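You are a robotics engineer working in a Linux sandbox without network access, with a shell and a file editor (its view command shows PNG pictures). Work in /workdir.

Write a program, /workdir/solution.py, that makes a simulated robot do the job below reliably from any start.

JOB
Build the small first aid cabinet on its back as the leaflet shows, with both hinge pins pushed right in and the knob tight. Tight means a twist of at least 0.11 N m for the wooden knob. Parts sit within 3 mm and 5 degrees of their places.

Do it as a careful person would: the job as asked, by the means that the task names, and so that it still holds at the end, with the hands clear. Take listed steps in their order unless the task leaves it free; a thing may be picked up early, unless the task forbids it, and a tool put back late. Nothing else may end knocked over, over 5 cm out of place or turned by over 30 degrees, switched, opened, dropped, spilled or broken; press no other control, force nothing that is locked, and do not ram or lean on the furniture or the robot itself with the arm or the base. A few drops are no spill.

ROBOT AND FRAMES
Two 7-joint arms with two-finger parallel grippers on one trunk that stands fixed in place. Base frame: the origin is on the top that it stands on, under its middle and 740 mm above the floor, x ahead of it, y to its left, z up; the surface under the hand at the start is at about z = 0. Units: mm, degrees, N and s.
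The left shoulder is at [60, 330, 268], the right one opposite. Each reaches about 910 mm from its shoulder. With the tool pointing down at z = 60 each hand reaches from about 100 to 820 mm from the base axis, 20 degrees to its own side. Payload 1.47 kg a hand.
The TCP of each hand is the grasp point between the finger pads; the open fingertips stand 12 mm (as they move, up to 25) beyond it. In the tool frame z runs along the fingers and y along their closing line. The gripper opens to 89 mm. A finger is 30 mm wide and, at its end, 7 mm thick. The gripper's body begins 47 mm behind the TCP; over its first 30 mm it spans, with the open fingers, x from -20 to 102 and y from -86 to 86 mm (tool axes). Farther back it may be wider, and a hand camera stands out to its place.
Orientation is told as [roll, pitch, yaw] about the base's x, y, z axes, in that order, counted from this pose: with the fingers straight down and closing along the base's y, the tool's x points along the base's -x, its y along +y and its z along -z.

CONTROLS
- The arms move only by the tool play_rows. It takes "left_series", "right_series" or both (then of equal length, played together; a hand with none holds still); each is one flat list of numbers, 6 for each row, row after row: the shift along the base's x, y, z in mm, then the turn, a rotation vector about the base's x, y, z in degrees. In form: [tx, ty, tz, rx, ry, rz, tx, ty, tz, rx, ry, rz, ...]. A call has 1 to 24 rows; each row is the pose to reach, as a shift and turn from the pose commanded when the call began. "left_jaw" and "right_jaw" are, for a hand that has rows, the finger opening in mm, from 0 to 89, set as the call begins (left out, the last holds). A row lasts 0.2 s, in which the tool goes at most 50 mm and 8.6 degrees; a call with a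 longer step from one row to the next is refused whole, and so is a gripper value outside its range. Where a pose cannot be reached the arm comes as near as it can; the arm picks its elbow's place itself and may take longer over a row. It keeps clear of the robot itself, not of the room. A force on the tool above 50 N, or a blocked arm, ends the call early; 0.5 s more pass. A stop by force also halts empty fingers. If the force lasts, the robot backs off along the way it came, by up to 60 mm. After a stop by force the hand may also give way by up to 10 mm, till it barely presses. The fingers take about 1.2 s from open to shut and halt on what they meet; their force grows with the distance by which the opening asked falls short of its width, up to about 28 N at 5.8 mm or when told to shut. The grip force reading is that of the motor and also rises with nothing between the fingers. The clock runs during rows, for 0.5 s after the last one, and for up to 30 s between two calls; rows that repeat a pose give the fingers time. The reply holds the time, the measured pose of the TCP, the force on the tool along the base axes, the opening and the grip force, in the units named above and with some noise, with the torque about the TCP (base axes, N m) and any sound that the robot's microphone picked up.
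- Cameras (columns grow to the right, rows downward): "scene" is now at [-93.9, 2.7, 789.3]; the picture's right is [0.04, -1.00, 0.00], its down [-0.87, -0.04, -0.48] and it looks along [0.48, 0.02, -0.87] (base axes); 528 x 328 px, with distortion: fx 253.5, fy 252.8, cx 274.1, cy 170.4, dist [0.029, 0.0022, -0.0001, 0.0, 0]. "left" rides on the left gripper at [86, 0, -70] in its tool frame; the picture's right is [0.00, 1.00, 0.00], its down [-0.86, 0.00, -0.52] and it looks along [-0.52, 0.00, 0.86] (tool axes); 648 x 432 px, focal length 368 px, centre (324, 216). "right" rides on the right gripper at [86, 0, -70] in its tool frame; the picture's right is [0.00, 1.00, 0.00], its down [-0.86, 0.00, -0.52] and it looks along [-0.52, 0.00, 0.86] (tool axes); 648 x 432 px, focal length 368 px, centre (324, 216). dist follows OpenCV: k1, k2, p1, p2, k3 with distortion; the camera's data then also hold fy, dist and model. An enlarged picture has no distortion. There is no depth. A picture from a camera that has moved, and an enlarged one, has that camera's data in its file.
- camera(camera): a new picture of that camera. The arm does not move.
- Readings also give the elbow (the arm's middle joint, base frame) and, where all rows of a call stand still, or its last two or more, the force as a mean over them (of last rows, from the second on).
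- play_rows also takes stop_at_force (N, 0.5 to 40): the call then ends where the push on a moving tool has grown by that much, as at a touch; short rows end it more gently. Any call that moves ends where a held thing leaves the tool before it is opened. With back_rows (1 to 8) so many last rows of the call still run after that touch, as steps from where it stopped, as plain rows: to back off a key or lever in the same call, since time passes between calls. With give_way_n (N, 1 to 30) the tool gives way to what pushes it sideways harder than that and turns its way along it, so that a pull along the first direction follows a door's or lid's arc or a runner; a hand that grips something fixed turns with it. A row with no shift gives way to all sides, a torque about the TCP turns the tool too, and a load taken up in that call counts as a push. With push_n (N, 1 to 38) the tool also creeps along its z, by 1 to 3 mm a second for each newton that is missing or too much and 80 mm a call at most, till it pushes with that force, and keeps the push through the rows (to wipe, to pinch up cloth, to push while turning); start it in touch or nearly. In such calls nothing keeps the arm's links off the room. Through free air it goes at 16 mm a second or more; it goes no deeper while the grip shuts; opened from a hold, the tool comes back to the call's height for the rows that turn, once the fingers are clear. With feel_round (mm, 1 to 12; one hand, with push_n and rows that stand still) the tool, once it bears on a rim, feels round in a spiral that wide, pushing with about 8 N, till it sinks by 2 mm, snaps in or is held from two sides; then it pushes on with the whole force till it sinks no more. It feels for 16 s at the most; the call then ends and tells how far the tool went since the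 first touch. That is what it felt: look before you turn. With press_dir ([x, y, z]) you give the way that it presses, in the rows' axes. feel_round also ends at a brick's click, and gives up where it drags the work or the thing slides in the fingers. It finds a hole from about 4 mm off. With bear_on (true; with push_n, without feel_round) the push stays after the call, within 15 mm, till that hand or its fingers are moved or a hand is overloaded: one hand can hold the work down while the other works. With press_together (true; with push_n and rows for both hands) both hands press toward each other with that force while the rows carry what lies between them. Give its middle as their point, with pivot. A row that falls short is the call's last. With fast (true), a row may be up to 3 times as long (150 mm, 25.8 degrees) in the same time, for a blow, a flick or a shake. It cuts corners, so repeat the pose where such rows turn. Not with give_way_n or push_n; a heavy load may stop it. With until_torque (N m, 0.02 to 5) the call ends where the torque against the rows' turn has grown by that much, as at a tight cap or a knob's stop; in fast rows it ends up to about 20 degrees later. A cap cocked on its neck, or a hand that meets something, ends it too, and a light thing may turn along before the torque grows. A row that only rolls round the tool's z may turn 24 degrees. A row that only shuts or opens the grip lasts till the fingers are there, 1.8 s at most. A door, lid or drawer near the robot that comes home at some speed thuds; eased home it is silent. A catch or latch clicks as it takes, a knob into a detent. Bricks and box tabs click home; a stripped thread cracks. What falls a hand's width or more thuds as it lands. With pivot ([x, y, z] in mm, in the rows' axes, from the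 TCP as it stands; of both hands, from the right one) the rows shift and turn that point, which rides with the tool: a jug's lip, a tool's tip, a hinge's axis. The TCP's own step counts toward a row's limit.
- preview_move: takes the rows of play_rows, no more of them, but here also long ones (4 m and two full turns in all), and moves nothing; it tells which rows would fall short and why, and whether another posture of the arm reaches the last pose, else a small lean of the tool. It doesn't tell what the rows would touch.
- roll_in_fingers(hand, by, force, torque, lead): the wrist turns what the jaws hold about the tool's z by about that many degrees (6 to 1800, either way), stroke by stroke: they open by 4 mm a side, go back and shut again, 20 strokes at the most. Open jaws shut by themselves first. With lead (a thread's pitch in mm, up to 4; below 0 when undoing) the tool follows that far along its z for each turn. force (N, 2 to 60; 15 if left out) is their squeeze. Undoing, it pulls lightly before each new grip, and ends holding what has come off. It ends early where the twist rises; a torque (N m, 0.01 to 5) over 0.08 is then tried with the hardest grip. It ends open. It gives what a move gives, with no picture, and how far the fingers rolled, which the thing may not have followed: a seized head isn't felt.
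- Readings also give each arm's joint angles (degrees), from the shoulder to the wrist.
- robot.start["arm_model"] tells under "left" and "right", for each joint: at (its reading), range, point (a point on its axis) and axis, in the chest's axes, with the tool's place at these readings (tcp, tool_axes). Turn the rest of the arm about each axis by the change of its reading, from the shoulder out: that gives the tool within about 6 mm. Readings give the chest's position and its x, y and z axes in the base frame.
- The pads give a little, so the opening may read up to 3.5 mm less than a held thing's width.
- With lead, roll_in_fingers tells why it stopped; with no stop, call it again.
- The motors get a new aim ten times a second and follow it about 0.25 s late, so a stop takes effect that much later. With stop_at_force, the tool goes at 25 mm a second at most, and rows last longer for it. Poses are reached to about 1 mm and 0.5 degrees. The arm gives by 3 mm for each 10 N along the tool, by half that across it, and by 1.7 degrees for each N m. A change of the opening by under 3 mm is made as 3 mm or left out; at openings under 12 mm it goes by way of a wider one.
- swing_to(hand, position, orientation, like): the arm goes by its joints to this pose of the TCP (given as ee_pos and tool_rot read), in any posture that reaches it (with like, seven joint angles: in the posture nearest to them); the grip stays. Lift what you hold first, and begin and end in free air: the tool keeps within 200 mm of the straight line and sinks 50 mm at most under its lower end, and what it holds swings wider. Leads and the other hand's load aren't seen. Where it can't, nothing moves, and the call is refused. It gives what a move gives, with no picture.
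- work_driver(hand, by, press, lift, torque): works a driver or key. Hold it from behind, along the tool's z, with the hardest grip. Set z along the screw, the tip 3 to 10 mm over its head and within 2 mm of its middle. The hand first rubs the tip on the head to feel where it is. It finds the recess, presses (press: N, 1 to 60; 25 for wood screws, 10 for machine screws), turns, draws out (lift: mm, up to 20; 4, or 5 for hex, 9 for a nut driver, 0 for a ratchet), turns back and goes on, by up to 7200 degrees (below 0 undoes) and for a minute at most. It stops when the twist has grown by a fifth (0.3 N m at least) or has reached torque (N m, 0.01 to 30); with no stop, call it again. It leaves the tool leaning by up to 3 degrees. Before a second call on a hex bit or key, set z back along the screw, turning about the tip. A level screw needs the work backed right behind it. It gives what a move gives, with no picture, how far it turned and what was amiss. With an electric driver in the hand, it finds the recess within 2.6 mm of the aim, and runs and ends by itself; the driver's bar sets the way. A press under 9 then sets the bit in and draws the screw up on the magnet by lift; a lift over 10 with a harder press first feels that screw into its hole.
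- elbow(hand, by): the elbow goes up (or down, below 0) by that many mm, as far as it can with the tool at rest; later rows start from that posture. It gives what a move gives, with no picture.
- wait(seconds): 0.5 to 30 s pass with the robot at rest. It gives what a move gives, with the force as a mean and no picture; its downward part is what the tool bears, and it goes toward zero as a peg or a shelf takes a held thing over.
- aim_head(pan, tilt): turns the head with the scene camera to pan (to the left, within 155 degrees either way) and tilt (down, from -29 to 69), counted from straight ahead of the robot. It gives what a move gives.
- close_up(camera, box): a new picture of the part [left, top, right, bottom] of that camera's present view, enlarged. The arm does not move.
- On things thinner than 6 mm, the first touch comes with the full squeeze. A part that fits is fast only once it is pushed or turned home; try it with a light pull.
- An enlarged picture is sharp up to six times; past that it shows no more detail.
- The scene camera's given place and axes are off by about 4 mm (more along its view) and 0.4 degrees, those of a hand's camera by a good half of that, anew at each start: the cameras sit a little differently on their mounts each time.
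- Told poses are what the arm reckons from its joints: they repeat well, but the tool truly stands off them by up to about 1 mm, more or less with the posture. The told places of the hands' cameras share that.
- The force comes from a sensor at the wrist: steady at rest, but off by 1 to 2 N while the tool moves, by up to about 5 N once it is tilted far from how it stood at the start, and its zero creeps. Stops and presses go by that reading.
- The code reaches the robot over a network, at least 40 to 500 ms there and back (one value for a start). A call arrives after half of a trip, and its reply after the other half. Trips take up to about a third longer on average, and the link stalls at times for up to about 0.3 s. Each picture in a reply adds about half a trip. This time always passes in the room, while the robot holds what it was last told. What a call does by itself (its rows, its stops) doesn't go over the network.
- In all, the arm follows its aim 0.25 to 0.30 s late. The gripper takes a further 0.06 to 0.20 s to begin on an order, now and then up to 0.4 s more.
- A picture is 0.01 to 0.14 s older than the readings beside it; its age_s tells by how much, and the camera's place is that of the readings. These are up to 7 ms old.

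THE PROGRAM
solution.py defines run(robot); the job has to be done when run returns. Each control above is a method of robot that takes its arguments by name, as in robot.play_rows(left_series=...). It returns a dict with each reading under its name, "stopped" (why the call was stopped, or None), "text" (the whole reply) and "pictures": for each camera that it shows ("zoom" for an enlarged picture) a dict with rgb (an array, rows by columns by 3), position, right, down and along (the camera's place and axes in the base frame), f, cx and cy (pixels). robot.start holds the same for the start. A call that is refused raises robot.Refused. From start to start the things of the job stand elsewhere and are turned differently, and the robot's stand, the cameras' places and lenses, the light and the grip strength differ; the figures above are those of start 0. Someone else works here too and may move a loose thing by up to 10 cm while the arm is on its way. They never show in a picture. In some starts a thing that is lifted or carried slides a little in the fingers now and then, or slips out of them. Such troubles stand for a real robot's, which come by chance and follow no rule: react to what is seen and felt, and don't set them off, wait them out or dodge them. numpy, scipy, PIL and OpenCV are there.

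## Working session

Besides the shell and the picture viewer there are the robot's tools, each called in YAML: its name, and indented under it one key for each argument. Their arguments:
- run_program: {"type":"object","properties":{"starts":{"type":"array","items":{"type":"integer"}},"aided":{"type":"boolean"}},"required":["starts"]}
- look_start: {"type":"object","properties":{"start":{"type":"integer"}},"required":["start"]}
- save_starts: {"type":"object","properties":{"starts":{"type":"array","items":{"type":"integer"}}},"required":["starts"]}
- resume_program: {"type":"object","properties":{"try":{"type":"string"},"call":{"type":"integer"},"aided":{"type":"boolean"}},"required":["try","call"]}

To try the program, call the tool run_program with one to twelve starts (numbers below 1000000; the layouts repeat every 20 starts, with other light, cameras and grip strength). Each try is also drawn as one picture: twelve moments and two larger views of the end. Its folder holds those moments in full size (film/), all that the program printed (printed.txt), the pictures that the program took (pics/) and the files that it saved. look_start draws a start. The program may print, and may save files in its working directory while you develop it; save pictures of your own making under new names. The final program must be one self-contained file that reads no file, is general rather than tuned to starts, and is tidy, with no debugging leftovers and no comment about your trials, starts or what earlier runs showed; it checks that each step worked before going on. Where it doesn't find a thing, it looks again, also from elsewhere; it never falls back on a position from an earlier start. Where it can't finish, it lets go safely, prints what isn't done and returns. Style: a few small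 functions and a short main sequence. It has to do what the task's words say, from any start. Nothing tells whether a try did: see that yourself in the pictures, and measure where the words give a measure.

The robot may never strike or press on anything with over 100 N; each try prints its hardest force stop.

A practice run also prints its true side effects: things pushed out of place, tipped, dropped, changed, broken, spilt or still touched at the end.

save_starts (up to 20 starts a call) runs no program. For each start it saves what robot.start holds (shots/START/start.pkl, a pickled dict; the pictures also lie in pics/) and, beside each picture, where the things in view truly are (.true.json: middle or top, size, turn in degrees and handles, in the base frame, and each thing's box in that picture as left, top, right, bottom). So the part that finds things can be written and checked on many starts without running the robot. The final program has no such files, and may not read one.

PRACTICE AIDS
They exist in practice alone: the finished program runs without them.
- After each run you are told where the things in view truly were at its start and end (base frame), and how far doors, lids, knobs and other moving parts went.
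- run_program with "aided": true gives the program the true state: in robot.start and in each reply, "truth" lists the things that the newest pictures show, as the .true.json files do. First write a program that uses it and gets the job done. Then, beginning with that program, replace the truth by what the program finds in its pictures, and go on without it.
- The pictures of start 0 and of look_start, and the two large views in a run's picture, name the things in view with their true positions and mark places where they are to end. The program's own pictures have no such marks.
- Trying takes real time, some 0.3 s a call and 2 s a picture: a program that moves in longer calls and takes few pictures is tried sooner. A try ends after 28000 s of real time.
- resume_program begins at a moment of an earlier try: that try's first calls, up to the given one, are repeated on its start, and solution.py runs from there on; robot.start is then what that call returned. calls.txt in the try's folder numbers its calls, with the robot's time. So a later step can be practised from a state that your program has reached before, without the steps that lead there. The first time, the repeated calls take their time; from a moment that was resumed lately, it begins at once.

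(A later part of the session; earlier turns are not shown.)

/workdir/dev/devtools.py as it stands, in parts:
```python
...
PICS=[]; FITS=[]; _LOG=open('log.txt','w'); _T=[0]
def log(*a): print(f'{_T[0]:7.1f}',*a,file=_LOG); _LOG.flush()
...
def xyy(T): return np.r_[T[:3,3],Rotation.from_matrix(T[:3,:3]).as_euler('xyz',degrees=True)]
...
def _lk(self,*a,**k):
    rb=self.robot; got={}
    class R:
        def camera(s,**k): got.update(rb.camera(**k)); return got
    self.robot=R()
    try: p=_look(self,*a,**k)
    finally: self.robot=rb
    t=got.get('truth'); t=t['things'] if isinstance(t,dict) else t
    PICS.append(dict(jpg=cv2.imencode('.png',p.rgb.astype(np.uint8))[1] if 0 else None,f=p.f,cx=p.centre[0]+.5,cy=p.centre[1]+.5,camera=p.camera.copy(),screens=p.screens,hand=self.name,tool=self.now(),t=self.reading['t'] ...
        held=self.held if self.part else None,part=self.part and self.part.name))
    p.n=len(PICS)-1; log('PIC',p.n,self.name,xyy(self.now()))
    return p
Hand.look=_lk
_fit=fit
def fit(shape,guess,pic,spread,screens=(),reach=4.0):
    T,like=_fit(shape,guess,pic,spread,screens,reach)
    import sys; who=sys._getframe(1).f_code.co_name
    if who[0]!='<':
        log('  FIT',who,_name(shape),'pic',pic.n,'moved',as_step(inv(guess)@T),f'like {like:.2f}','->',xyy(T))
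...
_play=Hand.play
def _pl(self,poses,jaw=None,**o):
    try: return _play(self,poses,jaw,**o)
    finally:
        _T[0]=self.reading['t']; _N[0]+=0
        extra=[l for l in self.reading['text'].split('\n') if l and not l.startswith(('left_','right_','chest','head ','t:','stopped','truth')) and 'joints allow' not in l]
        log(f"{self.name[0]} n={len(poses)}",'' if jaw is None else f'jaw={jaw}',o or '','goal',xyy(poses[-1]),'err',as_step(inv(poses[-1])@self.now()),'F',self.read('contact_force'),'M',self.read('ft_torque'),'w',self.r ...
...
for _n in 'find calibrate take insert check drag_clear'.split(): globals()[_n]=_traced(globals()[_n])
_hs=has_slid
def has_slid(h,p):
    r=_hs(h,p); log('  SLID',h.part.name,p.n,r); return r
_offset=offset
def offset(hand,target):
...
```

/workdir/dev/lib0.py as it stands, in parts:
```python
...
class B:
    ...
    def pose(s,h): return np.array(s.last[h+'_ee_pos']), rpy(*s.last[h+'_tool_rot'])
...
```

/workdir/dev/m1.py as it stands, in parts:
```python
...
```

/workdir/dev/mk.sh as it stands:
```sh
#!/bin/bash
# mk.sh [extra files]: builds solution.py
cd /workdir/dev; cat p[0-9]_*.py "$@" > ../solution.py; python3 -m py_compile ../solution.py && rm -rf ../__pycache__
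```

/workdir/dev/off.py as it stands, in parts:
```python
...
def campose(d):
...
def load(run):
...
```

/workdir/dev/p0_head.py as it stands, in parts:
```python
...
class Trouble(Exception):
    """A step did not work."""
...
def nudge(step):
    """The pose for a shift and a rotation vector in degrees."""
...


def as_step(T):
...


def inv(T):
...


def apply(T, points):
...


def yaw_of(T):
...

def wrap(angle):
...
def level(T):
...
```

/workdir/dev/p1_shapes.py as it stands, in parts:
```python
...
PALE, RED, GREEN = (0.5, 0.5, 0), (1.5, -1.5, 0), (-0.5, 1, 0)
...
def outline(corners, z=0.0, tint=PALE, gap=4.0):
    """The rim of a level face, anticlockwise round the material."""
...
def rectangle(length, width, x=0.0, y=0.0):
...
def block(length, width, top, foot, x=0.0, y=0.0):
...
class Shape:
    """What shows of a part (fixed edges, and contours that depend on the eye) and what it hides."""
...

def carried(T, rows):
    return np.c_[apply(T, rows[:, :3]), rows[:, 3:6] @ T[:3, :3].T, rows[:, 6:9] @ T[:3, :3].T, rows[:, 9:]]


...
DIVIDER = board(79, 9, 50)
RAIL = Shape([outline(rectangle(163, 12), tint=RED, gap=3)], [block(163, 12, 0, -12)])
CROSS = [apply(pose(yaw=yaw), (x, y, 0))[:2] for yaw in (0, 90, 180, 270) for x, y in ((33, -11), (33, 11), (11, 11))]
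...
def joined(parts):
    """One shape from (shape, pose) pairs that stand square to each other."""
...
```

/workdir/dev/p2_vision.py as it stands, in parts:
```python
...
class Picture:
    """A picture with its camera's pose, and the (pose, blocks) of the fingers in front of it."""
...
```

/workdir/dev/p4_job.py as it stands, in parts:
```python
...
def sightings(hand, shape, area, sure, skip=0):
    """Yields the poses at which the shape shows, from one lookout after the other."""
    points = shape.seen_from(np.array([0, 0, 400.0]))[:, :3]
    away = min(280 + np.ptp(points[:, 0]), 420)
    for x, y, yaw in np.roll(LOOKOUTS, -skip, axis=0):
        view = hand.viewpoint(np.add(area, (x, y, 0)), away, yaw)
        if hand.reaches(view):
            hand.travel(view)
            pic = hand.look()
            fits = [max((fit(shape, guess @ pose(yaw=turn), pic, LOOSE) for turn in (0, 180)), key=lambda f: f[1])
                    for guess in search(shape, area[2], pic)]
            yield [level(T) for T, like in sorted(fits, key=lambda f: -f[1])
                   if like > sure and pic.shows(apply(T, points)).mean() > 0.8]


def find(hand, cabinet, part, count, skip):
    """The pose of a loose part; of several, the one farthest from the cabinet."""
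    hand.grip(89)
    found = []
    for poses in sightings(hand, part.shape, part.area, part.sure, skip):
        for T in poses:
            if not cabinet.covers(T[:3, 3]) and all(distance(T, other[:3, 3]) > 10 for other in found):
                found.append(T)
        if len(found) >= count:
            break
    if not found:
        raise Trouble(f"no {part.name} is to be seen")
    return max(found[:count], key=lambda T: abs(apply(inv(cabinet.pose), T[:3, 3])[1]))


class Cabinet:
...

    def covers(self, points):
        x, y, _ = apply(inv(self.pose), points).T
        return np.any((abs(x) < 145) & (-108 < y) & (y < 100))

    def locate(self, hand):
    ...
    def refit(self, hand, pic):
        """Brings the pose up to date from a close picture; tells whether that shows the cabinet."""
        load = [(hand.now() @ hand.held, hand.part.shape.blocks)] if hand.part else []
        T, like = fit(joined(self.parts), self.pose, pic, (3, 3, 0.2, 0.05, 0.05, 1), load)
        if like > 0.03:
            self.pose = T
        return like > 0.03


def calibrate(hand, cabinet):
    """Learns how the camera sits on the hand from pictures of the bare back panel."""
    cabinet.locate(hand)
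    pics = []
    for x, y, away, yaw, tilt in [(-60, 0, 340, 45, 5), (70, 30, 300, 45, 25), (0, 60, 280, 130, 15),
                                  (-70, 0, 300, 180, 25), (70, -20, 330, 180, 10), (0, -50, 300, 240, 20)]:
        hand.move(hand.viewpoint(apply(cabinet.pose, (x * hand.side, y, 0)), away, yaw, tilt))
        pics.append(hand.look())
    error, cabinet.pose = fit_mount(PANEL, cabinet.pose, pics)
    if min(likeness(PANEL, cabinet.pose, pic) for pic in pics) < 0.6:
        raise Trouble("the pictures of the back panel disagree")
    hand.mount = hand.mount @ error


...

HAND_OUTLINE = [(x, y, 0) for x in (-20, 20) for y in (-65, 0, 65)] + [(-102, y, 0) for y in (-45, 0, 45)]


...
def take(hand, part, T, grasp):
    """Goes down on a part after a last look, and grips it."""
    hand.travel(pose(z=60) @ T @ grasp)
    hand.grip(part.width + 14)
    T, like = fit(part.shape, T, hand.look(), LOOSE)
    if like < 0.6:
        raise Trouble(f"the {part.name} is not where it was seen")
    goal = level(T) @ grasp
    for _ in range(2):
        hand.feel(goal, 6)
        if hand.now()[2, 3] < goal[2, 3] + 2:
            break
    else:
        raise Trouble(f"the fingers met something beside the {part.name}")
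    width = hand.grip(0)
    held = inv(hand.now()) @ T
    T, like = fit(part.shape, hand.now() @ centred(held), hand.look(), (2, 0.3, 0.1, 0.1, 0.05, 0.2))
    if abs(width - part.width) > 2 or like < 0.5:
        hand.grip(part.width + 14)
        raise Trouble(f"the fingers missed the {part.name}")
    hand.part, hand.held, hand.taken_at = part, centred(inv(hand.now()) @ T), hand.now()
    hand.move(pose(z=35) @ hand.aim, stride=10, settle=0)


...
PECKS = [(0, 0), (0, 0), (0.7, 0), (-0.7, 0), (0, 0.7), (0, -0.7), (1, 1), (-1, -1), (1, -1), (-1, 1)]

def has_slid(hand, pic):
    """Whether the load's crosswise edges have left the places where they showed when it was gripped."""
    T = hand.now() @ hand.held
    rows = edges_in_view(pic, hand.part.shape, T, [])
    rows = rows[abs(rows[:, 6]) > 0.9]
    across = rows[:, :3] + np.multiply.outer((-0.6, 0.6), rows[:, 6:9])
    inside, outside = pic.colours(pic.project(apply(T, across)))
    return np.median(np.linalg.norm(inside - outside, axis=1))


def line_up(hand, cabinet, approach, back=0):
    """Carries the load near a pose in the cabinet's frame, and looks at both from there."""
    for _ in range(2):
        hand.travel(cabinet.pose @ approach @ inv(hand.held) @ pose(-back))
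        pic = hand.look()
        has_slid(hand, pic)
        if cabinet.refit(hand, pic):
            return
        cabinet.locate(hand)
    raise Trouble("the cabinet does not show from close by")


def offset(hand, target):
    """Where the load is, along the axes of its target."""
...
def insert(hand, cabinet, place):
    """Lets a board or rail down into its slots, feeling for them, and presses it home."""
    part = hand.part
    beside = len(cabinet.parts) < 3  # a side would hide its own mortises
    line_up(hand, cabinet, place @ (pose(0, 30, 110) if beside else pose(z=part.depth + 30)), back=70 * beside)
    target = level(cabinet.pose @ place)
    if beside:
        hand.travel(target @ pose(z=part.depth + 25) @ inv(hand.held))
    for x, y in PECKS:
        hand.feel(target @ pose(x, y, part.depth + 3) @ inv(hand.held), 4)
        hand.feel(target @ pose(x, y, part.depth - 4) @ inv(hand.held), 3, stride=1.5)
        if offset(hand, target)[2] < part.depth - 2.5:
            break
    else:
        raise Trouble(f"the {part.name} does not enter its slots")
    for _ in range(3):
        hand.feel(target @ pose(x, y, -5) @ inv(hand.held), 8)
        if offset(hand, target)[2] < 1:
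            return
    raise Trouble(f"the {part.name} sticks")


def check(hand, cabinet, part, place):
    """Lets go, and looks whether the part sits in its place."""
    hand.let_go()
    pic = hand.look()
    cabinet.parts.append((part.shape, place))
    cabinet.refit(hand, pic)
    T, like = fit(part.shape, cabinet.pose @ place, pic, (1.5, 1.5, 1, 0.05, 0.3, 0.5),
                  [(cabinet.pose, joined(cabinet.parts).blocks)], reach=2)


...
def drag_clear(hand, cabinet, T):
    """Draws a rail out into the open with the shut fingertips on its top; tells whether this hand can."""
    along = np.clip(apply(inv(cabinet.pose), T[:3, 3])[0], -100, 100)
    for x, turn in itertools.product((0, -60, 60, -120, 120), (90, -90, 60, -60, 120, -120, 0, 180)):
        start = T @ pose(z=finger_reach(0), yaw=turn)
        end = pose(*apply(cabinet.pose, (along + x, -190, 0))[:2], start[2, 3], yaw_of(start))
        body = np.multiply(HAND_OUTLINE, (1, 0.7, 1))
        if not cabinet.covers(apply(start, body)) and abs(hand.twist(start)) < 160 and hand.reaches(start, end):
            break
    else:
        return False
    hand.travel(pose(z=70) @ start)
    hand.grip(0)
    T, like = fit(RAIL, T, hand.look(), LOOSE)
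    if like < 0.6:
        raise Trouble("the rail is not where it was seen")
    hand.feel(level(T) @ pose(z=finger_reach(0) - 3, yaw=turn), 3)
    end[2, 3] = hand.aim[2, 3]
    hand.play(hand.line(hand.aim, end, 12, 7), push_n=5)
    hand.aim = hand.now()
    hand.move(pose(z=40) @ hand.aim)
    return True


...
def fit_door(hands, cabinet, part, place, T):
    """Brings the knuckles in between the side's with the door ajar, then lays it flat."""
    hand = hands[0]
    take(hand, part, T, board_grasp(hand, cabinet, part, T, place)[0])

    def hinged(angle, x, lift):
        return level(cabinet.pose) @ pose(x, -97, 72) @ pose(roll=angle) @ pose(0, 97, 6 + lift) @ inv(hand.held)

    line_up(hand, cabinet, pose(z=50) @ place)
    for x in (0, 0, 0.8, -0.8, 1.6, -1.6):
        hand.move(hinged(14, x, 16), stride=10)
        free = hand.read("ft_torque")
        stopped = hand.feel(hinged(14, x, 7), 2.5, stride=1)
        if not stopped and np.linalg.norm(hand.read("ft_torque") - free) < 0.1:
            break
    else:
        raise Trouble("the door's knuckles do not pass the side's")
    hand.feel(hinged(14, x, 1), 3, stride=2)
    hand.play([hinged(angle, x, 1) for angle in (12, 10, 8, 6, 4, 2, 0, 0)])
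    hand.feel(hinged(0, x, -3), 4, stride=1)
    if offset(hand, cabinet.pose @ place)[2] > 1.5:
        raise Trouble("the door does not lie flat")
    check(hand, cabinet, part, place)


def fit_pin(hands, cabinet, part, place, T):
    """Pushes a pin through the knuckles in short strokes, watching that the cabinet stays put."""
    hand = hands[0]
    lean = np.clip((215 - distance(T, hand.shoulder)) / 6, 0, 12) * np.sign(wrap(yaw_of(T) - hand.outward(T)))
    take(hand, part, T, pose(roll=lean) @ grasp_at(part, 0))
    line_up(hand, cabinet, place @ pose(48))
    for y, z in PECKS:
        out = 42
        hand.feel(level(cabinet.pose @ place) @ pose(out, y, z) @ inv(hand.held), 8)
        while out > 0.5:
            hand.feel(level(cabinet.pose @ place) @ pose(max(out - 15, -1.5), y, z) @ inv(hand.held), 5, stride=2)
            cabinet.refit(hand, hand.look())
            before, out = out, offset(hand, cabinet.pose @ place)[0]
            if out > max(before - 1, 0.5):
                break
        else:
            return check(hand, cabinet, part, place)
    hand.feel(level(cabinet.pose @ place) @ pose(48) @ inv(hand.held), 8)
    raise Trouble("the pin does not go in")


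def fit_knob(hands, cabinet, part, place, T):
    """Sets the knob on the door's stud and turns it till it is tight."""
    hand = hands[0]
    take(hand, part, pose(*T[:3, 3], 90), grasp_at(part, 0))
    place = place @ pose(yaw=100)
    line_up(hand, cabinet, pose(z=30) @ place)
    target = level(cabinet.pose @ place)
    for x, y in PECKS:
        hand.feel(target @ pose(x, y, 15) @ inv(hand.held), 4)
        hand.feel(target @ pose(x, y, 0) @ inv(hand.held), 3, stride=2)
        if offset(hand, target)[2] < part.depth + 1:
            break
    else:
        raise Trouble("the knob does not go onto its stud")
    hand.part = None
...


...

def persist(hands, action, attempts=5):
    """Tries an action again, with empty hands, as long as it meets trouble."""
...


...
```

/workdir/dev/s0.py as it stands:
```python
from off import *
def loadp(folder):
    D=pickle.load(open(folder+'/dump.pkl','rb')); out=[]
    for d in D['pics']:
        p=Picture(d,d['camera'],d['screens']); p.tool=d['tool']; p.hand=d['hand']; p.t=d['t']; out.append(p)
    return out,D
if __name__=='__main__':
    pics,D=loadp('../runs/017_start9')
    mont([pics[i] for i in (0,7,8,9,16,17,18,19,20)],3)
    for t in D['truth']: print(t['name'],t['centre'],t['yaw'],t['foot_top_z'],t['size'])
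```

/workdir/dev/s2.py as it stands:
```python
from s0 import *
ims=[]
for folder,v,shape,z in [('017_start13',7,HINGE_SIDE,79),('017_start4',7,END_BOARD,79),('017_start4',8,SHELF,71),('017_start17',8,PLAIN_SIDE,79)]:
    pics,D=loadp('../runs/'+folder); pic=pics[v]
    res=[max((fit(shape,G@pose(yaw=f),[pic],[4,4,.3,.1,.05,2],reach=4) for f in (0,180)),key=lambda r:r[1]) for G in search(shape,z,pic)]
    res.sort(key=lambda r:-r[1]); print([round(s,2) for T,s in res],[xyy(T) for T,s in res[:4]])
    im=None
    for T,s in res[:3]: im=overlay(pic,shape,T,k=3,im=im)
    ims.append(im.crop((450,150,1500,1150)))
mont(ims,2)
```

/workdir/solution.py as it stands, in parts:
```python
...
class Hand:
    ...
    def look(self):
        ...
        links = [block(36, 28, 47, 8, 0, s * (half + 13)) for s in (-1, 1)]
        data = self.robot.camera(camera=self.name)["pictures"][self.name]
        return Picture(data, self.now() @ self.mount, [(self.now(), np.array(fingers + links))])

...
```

View /workdir/pics/a.png

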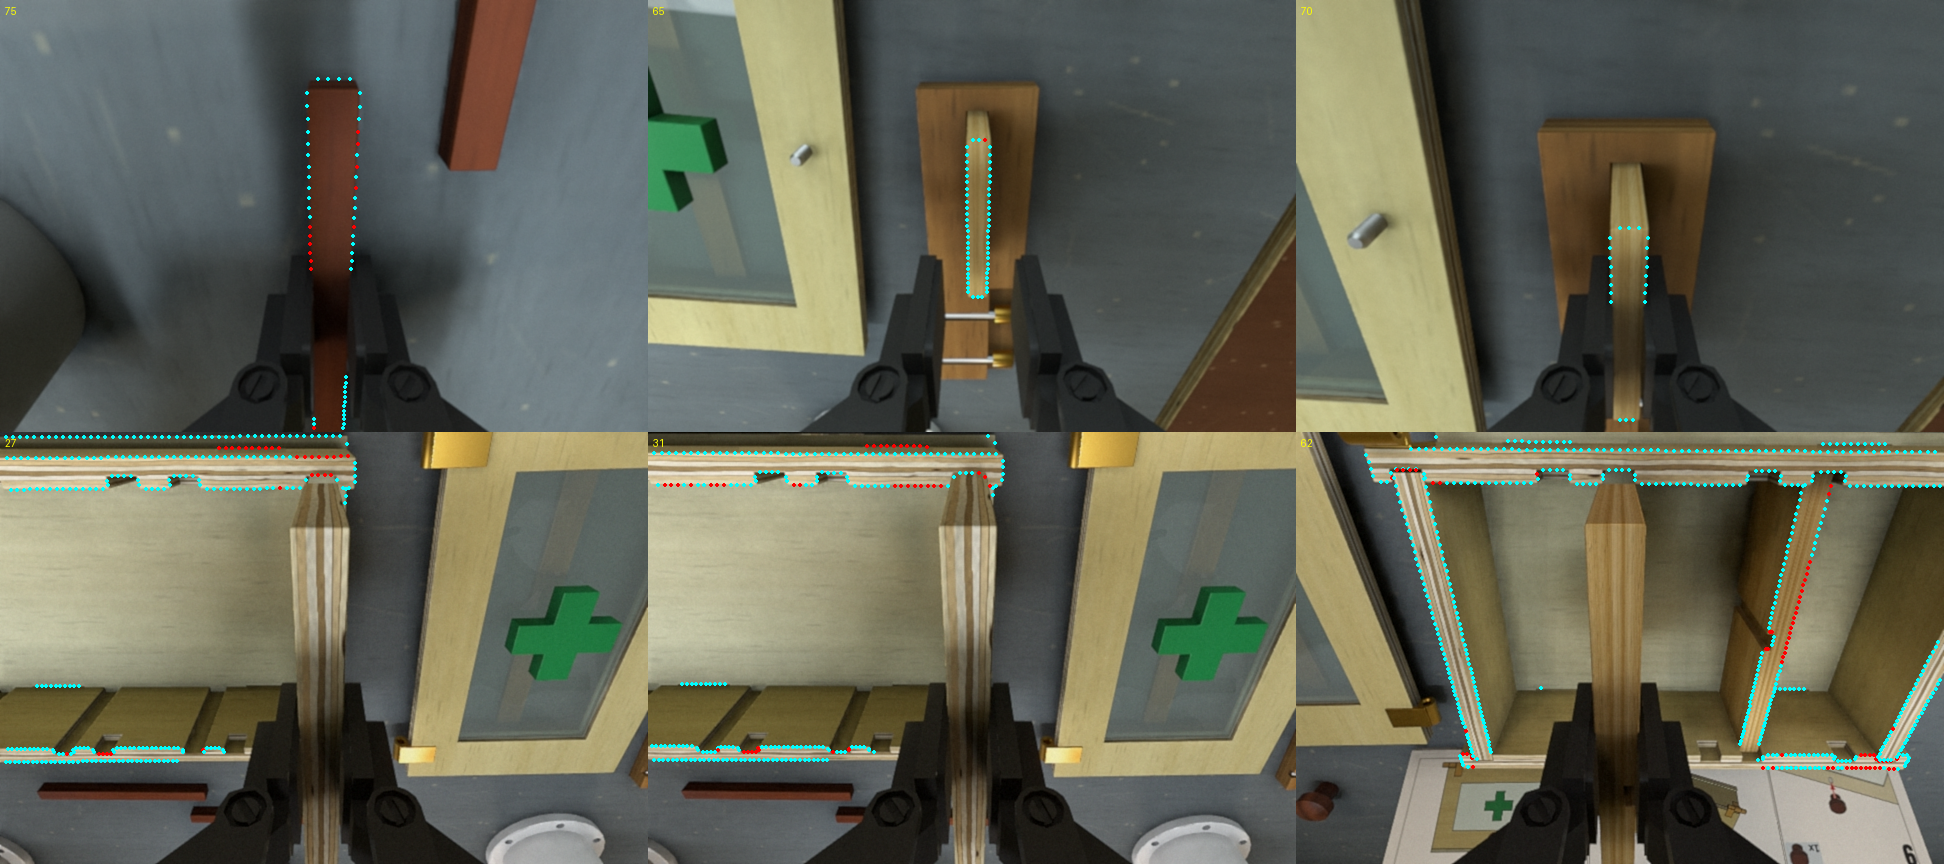

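```bash
cd /workdir/dev; mkdir -p old; mv t[1-7].py t_common.py c[123].py m1.py v1.py lib0.py geo.py M[lr].pkl s2.py s3.py old/ 2>/dev/null; cp p?_*.py old/
cat > p3_hands.py <<'E'

# ---------------------------------------------------------------- hands

TRAVEL_HEIGHT = 190


def camera_pose(data):
    T = pose(*data["position"])
    T[:3, :3] = Rotation.from_matrix(np.c_[data["right"], data["down"], data["along"]]).as_matrix()
    return T


def finger_reach(opening):
    """How far the fingertips stand beyond the grasp point."""
    return np.interp(opening, [12, 30, 45, 60, 70, 89], [25.2, 25, 23.8, 21, 18.5, 12])


class Hand:
    """One arm. Its pose has z up along the fingers, y along their closing line, and the camera towards -x."""

    def __init__(self, robot, name):
        self.robot, self.name, self.side = robot, name, 1 if name == "left" else -1
        self.shoulder = np.array([60, 330 * self.side])
        self.reading = robot.start
        self.mount = inv(self.now()) @ camera_pose(robot.start["pictures"][name])
        self.part = self.held = self.taken_at = None  # what it holds, how, and from where

    def read(self, key):
        return np.array(self.reading[f"{self.name}_{key}"])

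    def now(self):
        return pose(*self.read("ee_pos"), *self.read("tool_rot")[::-1])

    def gap(self, goal):
        """The largest of the mm and degrees by which the hand is off a pose."""
        return np.abs(as_step(inv(goal) @ self.now())).max()

    def outward(self, T):
        """The direction from the shoulder to a pose."""
        return np.degrees(np.arctan2(*(T[:2, 3] - self.shoulder)[::-1]))

    def twist(self, T):
        """How far the wrist is from the middle of its range at a pose."""
        return wrap(yaw_of(T) - self.outward(T) - 180)

    def between(self, start, goal, share):
        """A pose on the straight way to a goal, with the wrist turning within its range."""
        first, last = (self.outward(T) + 180 + self.twist(T) for T in (start, goal))
        lean = pose(yaw=-first) @ start
        tilt = as_step(pose(yaw=-last) @ goal @ inv(lean))[3:]
        T = pose(yaw=first + share * (last - first)) @ nudge(np.r_[0, 0, 0, share * tilt]) @ lean
        T[:3, 3] = start[:3, 3] + share * (goal - start)[:3, 3]
        return T

    def line(self, start, goal, stride, turn=7.0):
        half = as_step(inv(start) @ self.between(start, goal, 0.5))
        count = int(2 * max(np.linalg.norm(half[:3]) / stride, np.linalg.norm(half[3:]) / turn)) + 1
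        return [self.between(start, goal, (i + 1) / count) for i in range(count)]

    def route(self, goal):
        """The corners of a way up, over everything on the table, and down to a goal."""
        return [pose(z=max(TRAVEL_HEIGHT - T[2, 3], 0)) @ T for T in (self.now(), goal)] + [goal]

    def series(self, poses):
        now = self.now()
        rows = [np.r_[(T - now)[:3, 3], as_step(T @ inv(now))[3:]] for T in poses]
        return {f"{self.name}_series": np.round(rows, 2).ravel().tolist()}

    def reaches(self, goal, *further):
        corners = [self.now(), *self.route(goal), *further]
        path = [T for a, b in zip(corners, corners[1:]) for T in self.line(a, b, 200, 60)]
        try:
            return "short" not in self.robot.preview_move(**self.series(path))["text"]
        except self.robot.Refused:
            return False

    def play(self, poses, **options):
        """Goes through the poses, a row each; tells whether that was stopped."""
        self.reading = self.robot.play_rows(**self.series(poses), **options)
        if self.part and self.read("grip_width") < self.part.width - 4:
            name, self.part = self.part.name, None
            raise Trouble(f"the {name} slipped out of the fingers")
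        return bool(self.reading["stopped"])

    def move(self, goal, stride=40.0, settle=2):
        """A straight move through free air."""
        path = self.line(self.now(), goal, stride) + [goal] * settle
        for i in range(0, len(path), 22):
            poses = path[i:i + 22]
            if self.play(poses) or self.gap(poses[-1]) > 8:
                raise Trouble(f"the {self.name} hand does not get through")

    def feel(self, goal, force, stride=5.0):
        """A slow straight move that ends where it meets that force; tells whether it did."""
        stride = max(stride, np.linalg.norm((goal - self.now())[:3, 3]) / 21)
        return self.play(self.line(self.now(), goal, stride) + [goal], stop_at_force=force)

    def hover(self, goal):
        """Comes to rest exactly at a pose close by."""
        for _ in range(5):
            self.feel(goal, 4)
            if self.gap(goal) < 0.25:
                break

    def travel(self, goal):
        for T in self.route(goal):
            if T is goal or self.gap(T) > 2:
                self.move(T, settle=2 * (T is goal))

    def park(self):
        aside = pose(330, 440 * self.side, 300, 90 * self.side)
        if self.gap(aside) > 5:
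            self.travel(aside)

    def grip(self, opening):
        self.play([self.now()], **{f"{self.name}_jaw": float(opening)})
        return float(self.read("grip_width"))

    def let_go(self):
        part, self.part = self.part, None
        self.grip(part.width + 8)
        self.move(pose(z=60) @ self.now(), stride=20)

    def look(self):
        half = self.read("grip_width") / 2
        fingers = [block(34, 18, 47, -finger_reach(2 * half) - 2, 0, s * (half + 8)) for s in (-1, 1)]
        links = [block(36, 28, 47, 8, 0, s * (half + 13)) for s in (-1, 1)]
        self.reading = self.robot.camera(camera=self.name)
        return Picture(self.reading["pictures"][self.name], self.now() @ self.mount, [(self.now(), np.array(fingers + links))])

    def viewpoint(self, target, away, yaw, tilt=10.0):
        """The pose from which the camera looks at a point, tilt degrees forward of straight down."""
        T = pose(yaw=yaw * self.side, pitch=31 - tilt)
        T[:3, 3] = target - apply(T @ self.mount, (0, 0, away))
        return T
E
cat ../runs/020_start0/pics/$(ls ../runs/020_start0/pics | grep json | sed -n 10p) | head -c 900; grep -n "camera(" old/t*.py old/lib0.py | head; grep -rh "dict_keys" ../runs/00*/printed.txt | head -3
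```

```text
{"position": [389.6, -53.1, 292.6], "right": [-0.8643, -0.503, -0.0026], "down": [-0.4732, 0.8113, 0.3434], "along": [-0.1707, 0.298, -0.9392], "f": 367.9, "cx": 324.0, "cy": 216.0, "age_s": 0.025}old/lib0.py:35:        return s.r.camera(camera=h)['pictures'][h]
old/lib0.py:54:        r=s.r.camera(camera=h); pic=dict(r['pictures'][h]); pic['hand']=h; r=s.last; pic['ee']=r[h+'_ee_pos']; pic['rot']=r[h+'_tool_rot']; pic['q']=r[h+'_joint angles']; s.cur=pic
dict_keys(['stopped', 'text', 't', 'left_ee_pos', 'left_tool_rot', 'left_contact_force', 'left_ft_torque', 'left_grip_width', 'left_finger_force', 'left_joint angles', 'left_elbow', 'right_ee_pos', 'right_tool_rot', 'right_contact_force', 'right_ft_torque', 'right_grip_width', 'right_finger_force', 'right_joint angles', 'right_elbow', "left joints allow a turn about the tool's z of", "right joints allow a turn about the tool's z of", 'chest position', 'chest axes', 'head pan, tilt', 'truth', 'pictures']) dict_keys([])
dict_keys([])
dict_keys([])
```

```bash
cd /workdir/dev; python3 - <<'E'
from off import *
r='../runs/020_start0'; D=pickle.load(open(r+'/dump.pkl','rb'))
files=sorted((f for f in glob.glob(r+'/pics/*.json') if not os.path.basename(f).startswith('000_') and 'true' not in f),key=lambda f:int(os.path.basename(f).split('_')[0]))
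files=files[len(files)-len(D['pics']):]
for h in ('left','right'):
    Ms=[(i,inv(d['tool'])@campose(json.load(open(f)))) for i,(f,d) in enumerate(zip(files,D['pics'])) if d['hand']==h]
    E=np.array([as_step(inv(Ms[0][1])@M) for i,M in Ms]); E-=np.median(E,0)
    print(h,E.std(0),np.abs(E).max(0))
    print(E[8:20])
E
```

```text
left [0.45 0.63 0.34 0.05 0.04 0.03] [1.58 1.83 0.85 0.12 0.1  0.11]
[[ 0.04 -0.06 -0.5   0.06  0.01 -0.03]
 [ 0.04 -0.11 -0.41  0.05  0.04  0.01]
 [ 1.58  0.45  0.03 -0.03  0.07  0.11]
 [ 1.26  0.56  0.04  0.02  0.1   0.02]
 [-0.66  1.61  0.12 -0.02 -0.02  0.04]
 [ 0.05 -0.37 -0.1   0.05 -0.02 -0.02]
 [ 0.03  0.15 -0.2   0.05  0.03 -0.01]
 [-0.63  0.93  0.45 -0.1  -0.07 -0.01]
 [-0.15  1.05  0.64 -0.12 -0.1  -0.02]
 [-0.58  1.22  0.24 -0.02  0.   -0.01]
 [-0.04  0.08 -0.53  0.07  0.04 -0.02]
 [-0.02 -0.4  -0.18 -0.02  0.08  0.  ]]
right [0.36 0.43 0.21 0.04 0.05 0.03] [0.64 1.09 0.4  0.09 0.11 0.09]
[[ 0.58 -0.51 -0.27  0.04 -0.03 -0.01]
 [ 0.52 -0.32 -0.06  0.02  0.    0.02]
 [ 0.26 -0.38 -0.19  0.09 -0.02 -0.01]
 [-0.02  0.43  0.08 -0.04  0.07 -0.02]
 [ 0.38 -0.36 -0.24  0.02 -0.07  0.  ]
 [ 0.38 -0.52  0.02  0.   -0.08 -0.  ]
 [-0.39  0.18  0.15 -0.05  0.04 -0.  ]
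 [-0.29  0.29  0.39 -0.    0.02  0.05]
 [-0.35  0.53 -0.1   0.03  0.08  0.06]
 [-0.26  0.05  0.18 -0.03 -0.03  0.  ]
 [-0.16  0.15  0.01 -0.03 -0.03  0.  ]
 [ 0.2  -0.47 -0.3  -0.   -0.07 -0.06]]
```

```bash
cd /workdir/dev; python3 - <<'E'
import re
def sub(f,a,b,n=1):
    s=open(f).read(); assert s.count(a)>=1,(f,a); assert n==0 or s.count(a)==n,(f,a,s.count(a)); open(f,'w').write(s.replace(a,b))
sub('p3_hands.py','''        self.reading = self.robot.camera(camera=self.name)
        return Picture(self.reading["pictures"][self.name], self.now() @ self.mount, [(self.now(), np.array(fingers + links))])''',
'''        data = self.robot.camera(camera=self.name)["pictures"][self.name]
        return Picture(data, camera_pose(data) @ self.skew, [(self.now(), np.array(fingers + links))])''')
sub('p3_hands.py','''        self.part = self.held''','''        self.skew = np.eye(4)  # how the camera is off its told pose
        self.part = self.held''')
f='p4_job.py'
sub(f,'hand.mount = hand.mount @ error','hand.skew = hand.skew @ error')
sub(f,'hand.aim = hand.now()\n    hand.move(pose(z=40)','hand.move(pose(z=40)')
sub(f,'        hand.aim = hand.now()\n','')
sub(f,'hand.aim','hand.now()',0)
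sub(f,'''    def covers(self, points):
        x, y, _ = apply(inv(self.pose), points).T
        return np.any((abs(x) < 145) & (-108 < y) & (y < 100))
''','''    def covers(self, points, margin=4):
        """Whether any of the points is in or under something that is built."""
        low, high = joined(self.parts).blocks.swapaxes(0, 1)
        p = apply(inv(self.pose), points).reshape(-1, 1, 3)
        return np.any(np.all(p < high + margin, -1) & np.all((p > low - margin)[..., :2], -1))
''')
sub(f,'not cabinet.covers(T[:3, 3])','not cabinet.covers(T[:3, 3] * (1, 1, 0))')
sub(f,'''        T, like = fit(joined(self.parts), self.pose, pic, (3, 3, 0.2, 0.05, 0.05, 1), load)
        if like > 0.03:
            self.pose = T
        return like > 0.03''','''        T, like = fit(joined(self.parts), self.pose, pic, (3, 3, 0.2, 0.05, 0.05, 1), load)
        if like > 0.5:
            self.pose = pose(*T[:2, 3], self.pose[2, 3], yaw_of(T))
        return like > 0.5''')
sub(f,'''HAND_OUTLINE = [(x, y, 0) for x in (-20, 20) for y in (-65, 0, 65)] + [(-102, y, 0) for y in (-45, 0, 45)]
''','''HAND_POINTS = [*itertools.product((-18, 0, 18), range(-40, 41, 10), [-25]),
               *itertools.product((-20, 0, 20), range(-65, 66, 10), [47]),
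               *itertools.product(range(-102, -20, 15), range(-45, 46, 15), [47])]
''')
sub(f,'''    if like < 0.6:
        raise Trouble(f"the {part.name} is not where it was seen")''','''    if like < 0.5:
        raise Trouble(f"the {part.name} is not where it was seen")''')
sub(f,'or like < 0.5:','or like < 0.4:')
s=open(f).read()
a=s.index('def has_slid'); b=s.index('def line_up'); s=s[:a]+s[b:]
s=s.replace('''        pic = hand.look()
        has_slid(hand, pic)
        if cabinet.refit(hand, pic):''','''        if cabinet.refit(hand, hand.look()):''')
a=s.index('    for x, y in PECKS:\n        hand.feel(target @ pose(x, y, part.depth + 3)'); b=s.index('def check')
s=s[:a]+'''    for x, y in PECKS:
        hand.hover(target @ pose(x, y, part.depth + 3) @ inv(hand.held))
        hand.feel(target @ pose(x, y, part.depth - 5) @ inv(hand.held), 2, stride=1)
        if offset(hand, target)[2] < part.depth - 3.5:
            break
    else:
        raise Trouble(f"the {part.name} does not enter its slots")
    for _ in range(3):
        hand.feel(target @ pose(x, y, -5) @ inv(hand.held), 8)
        if offset(hand, target)[2] < 2:
            return
    raise Trouble(f"the {part.name} sticks")


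'''+s[b:]
s=s.replace('''        start = T @ pose(z=finger_reach(0), yaw=turn)
        end = pose(*apply(cabinet.pose, (along + x, -190, 0))[:2], start[2, 3], yaw_of(start))
        body = np.multiply(HAND_OUTLINE, (1, 0.7, 1))
        if not cabinet.covers(apply(start, body)) and''','''        tips = pose(yaw=turn) @ pose(-6, 0, finger_reach(0))
        start = T @ tips
        end = pose(*apply(cabinet.pose, (along + x, -190, 0))[:2], start[2, 3], yaw_of(start))
        if not cabinet.covers(apply(start, HAND_POINTS)) and''')
s=s.replace("level(T) @ pose(z=finger_reach(0) - 3, yaw=turn), 3)","level(T) @ pose(z=-3) @ tips, 3)")
s=s.replace("hand.line(hand.now(), end, 12, 7)","hand.line(hand.now(), end, 12)")
s=s.replace('HAND_OUTLINE','HAND_POINTS')
s=s.replace("hand.move(hinged(14, x, 16), stride=10)","hand.hover(hinged(14, x, 16))")
s=s.replace("hand.feel(level(cabinet.pose @ place) @ pose(out, y, z) @ inv(hand.held), 8)\n        while","hand.hover(level(cabinet.pose @ place) @ pose(out, y, z) @ inv(hand.held))\n        while")
s=s.replace("hand.feel(target @ pose(x, y, 15) @ inv(hand.held), 4)","hand.hover(target @ pose(x, y, 15) @ inv(hand.held))")
s=s.replace("attempts=5","attempts=8")
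open(f,'w').write(s)
# rail silhouette
sub('p1_shapes.py','''def carried(T, rows):''','''def bar(length, width, height, tint):
    """The contour, for any eye above it, of a square bar."""
    rim = outline(rectangle(length, width), tint=tint, gap=3)

    def contour(eye):
        rows = rim.copy()
        rows[np.sum((eye - rim[:, :3]) * rim[:, 6:9], 1) > 0, 2] -= height
        return rows
    return contour


def carried(T, rows):''')
sub('p1_shapes.py','RAIL = Shape([outline(rectangle(163, 12), tint=RED, gap=3)], [block(163, 12, 0, -12)])','RAIL = Shape([], [block(163, 12, 0, -12)], [bar(163, 12, 12, RED)])')
# devtools
s=open('devtools.py').read()
s=s.replace('''def _pl(self,poses,jaw=None,**o):
    try: return _play(self,poses,jaw,**o)''','''def _pl(self,poses,**o):
    jaw=None
    try: return _play(self,poses,**o)''')
a=s.index('_hs=has_slid'); b=s.index('_offset=offset'); s=s[:a]+s[b:]
s=s.replace('''    p.n=len(PICS)-1; log('PIC',p.n,self.name,xyy(self.now()))
''','''    p.n=len(PICS)-1; log('PIC',p.n,self.name,xyy(self.now()))
    if self.part and t:
        H=self.now()@self.held; b=self.part.shape.blocks; lo,hi=b[:,0].min(0),b[:,1].max(0)
        c=[x for x in t if self.part.name.split()[-1] in x['name']]
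        if c:
            x=min(c,key=lambda x:np.linalg.norm(x['centre']-H[:3,3]))
            log('  INHAND',self.part.name,p.n,apply(inv(H),x['centre']).round(1),'tilt',x['tilt'])
''')
open('devtools.py','w').write(s)
E
./mk.sh devtools.py; python3 s1.py RAIL 2>&1 | tail -20; cat s1.py
```

```text
from s0 import *
import time
KINDS={'cabinet back panel':(PANEL,12,np.eye(4),(0,9)),'hinge side':(HINGE_SIDE,79,pose(0,7,-12),(7,8)),'plain side':(PLAIN_SIDE,79,np.eye(4),(7,8)),
'end board':(END_BOARD,79,pose(yaw=-90),(7,8)),'grooved shelf':(SHELF,71,pose(yaw=-90),(7,8)),'divider':(DIVIDER,55,np.eye(4),(18,20)),'guard rail':(RAIL,12,pose(yaw=-90),(16,17)),
'glazed cabinet door':(DOOR,30,pose(0,7,-12),(18,20)),'wooden knob':(KNOB,30,np.eye(4),(18,20)),'hinge pin':(PIN,13,pose(12,0,-6),(18,19,20))}
names=sys.argv[1].split(',') if len(sys.argv)>1 else KINDS
for name in KINDS:
  if not any(n in name for n in names): continue
  shape,z,off,views=KINDS[name]; print(name)
  for folder in sorted(glob.glob('../runs/017_*')):
    pics,D=loadp(folder)
    TT=[pose(*t['centre'][:2],t['foot_top_z'][1],t['yaw'])@off for t in D['truth'] if t['name']==name]
    for v in views:
        t0=time.time(); c=search(shape,z,pics[v]); t1=time.time()
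        res=[]
        for k,G in enumerate(c):
            T,s=max((fit(shape,G@pose(yaw=f),pics[v],[4,4,.3,.1,.05,2],reach=4) for f in (0,180)),key=lambda r:r[1])
            if pics[v].shows(apply(T,shape.seen_from(np.array([0,0,400.]))[:,:3])).mean()<.75: continue
            e=min(TT,key=lambda U:np.linalg.norm(U[:3,3]-T[:3,3])); d=np.linalg.norm(e[:2,3]-T[:2,3]); dy=wrap(yaw_of(T)-yaw_of(e))
            res.append((s,k,d,dy))
        res.sort(reverse=True)
        print('  ',folder[-2:],v,f'{t1-t0:.1f} {time.time()-t1:.1f}',' '.join(f"[{k} {s:.2f} {d:.1f} {dy:.0f}]" if d<8 else f'({s:.2f})' for s,k,d,dy in res[:5]))
```

```bash
cd /workdir/dev; python3 s1.py rail 2>&1 | tail -20
```

```text
guard rail
   13 16 0.6 0.2 [1 0.94 1.0 179] [0 0.94 2.3 -180] (0.37) (0.13) (0.09)
   13 17 0.6 0.2 [2 0.94 0.7 179] [1 0.94 1.4 -0] [0 0.94 0.8 -180] (0.25) (0.18)
   17 16 0.6 0.2 [1 0.94 0.5 0] [0 0.94 1.6 0] (0.36) (0.26) (0.25)
   17 17 0.6 0.2 [2 0.94 0.3 -0] [1 0.94 0.7 0] [0 0.94 0.5 0] (0.32) (0.29)
   19 16 0.6 0.2 [2 0.94 0.8 179] [1 0.94 0.4 -0] [0 0.94 1.0 -180] (0.28) (0.15)
   19 17 0.6 0.2 [0 0.94 0.4 180] [1 0.91 1.2 -179] (0.31) (0.22) (0.08)
   t2 16 0.7 0.2 [2 0.94 1.3 180] [1 0.94 1.7 -179] [0 0.94 0.6 0] (0.27) (0.25)
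   t2 17 0.7 0.2 [0 0.94 0.2 0] [2 0.88 2.8 180] [1 0.84 0.6 -179] (0.28) (0.28)
   t4 16 0.7 0.2 [1 0.94 1.5 180] [0 0.94 0.4 -180] (0.25) (0.24) (0.23)
   t4 17 0.6 0.2 [1 0.94 1.3 -180] [0 0.94 1.3 -0] [2 0.92 1.0 -0] (0.25) (0.22)
   t6 16 0.6 0.2 [1 0.94 1.0 -180] [0 0.94 0.2 180] (0.14) (0.11) (0.08)
   t6 17 0.6 0.2 [1 0.94 1.2 -180] [0 0.94 0.9 180] (0.40) (0.26) (0.25)
   t9 16 0.7 0.2 [2 0.94 1.3 -0] [1 0.94 1.0 0] [0 0.94 1.3 0] (0.27) (0.20)
   t9 17 0.6 0.2 [2 0.94 1.4 0] [1 0.94 1.5 0] [0 0.94 1.7 -0] (0.28) (0.12)
```

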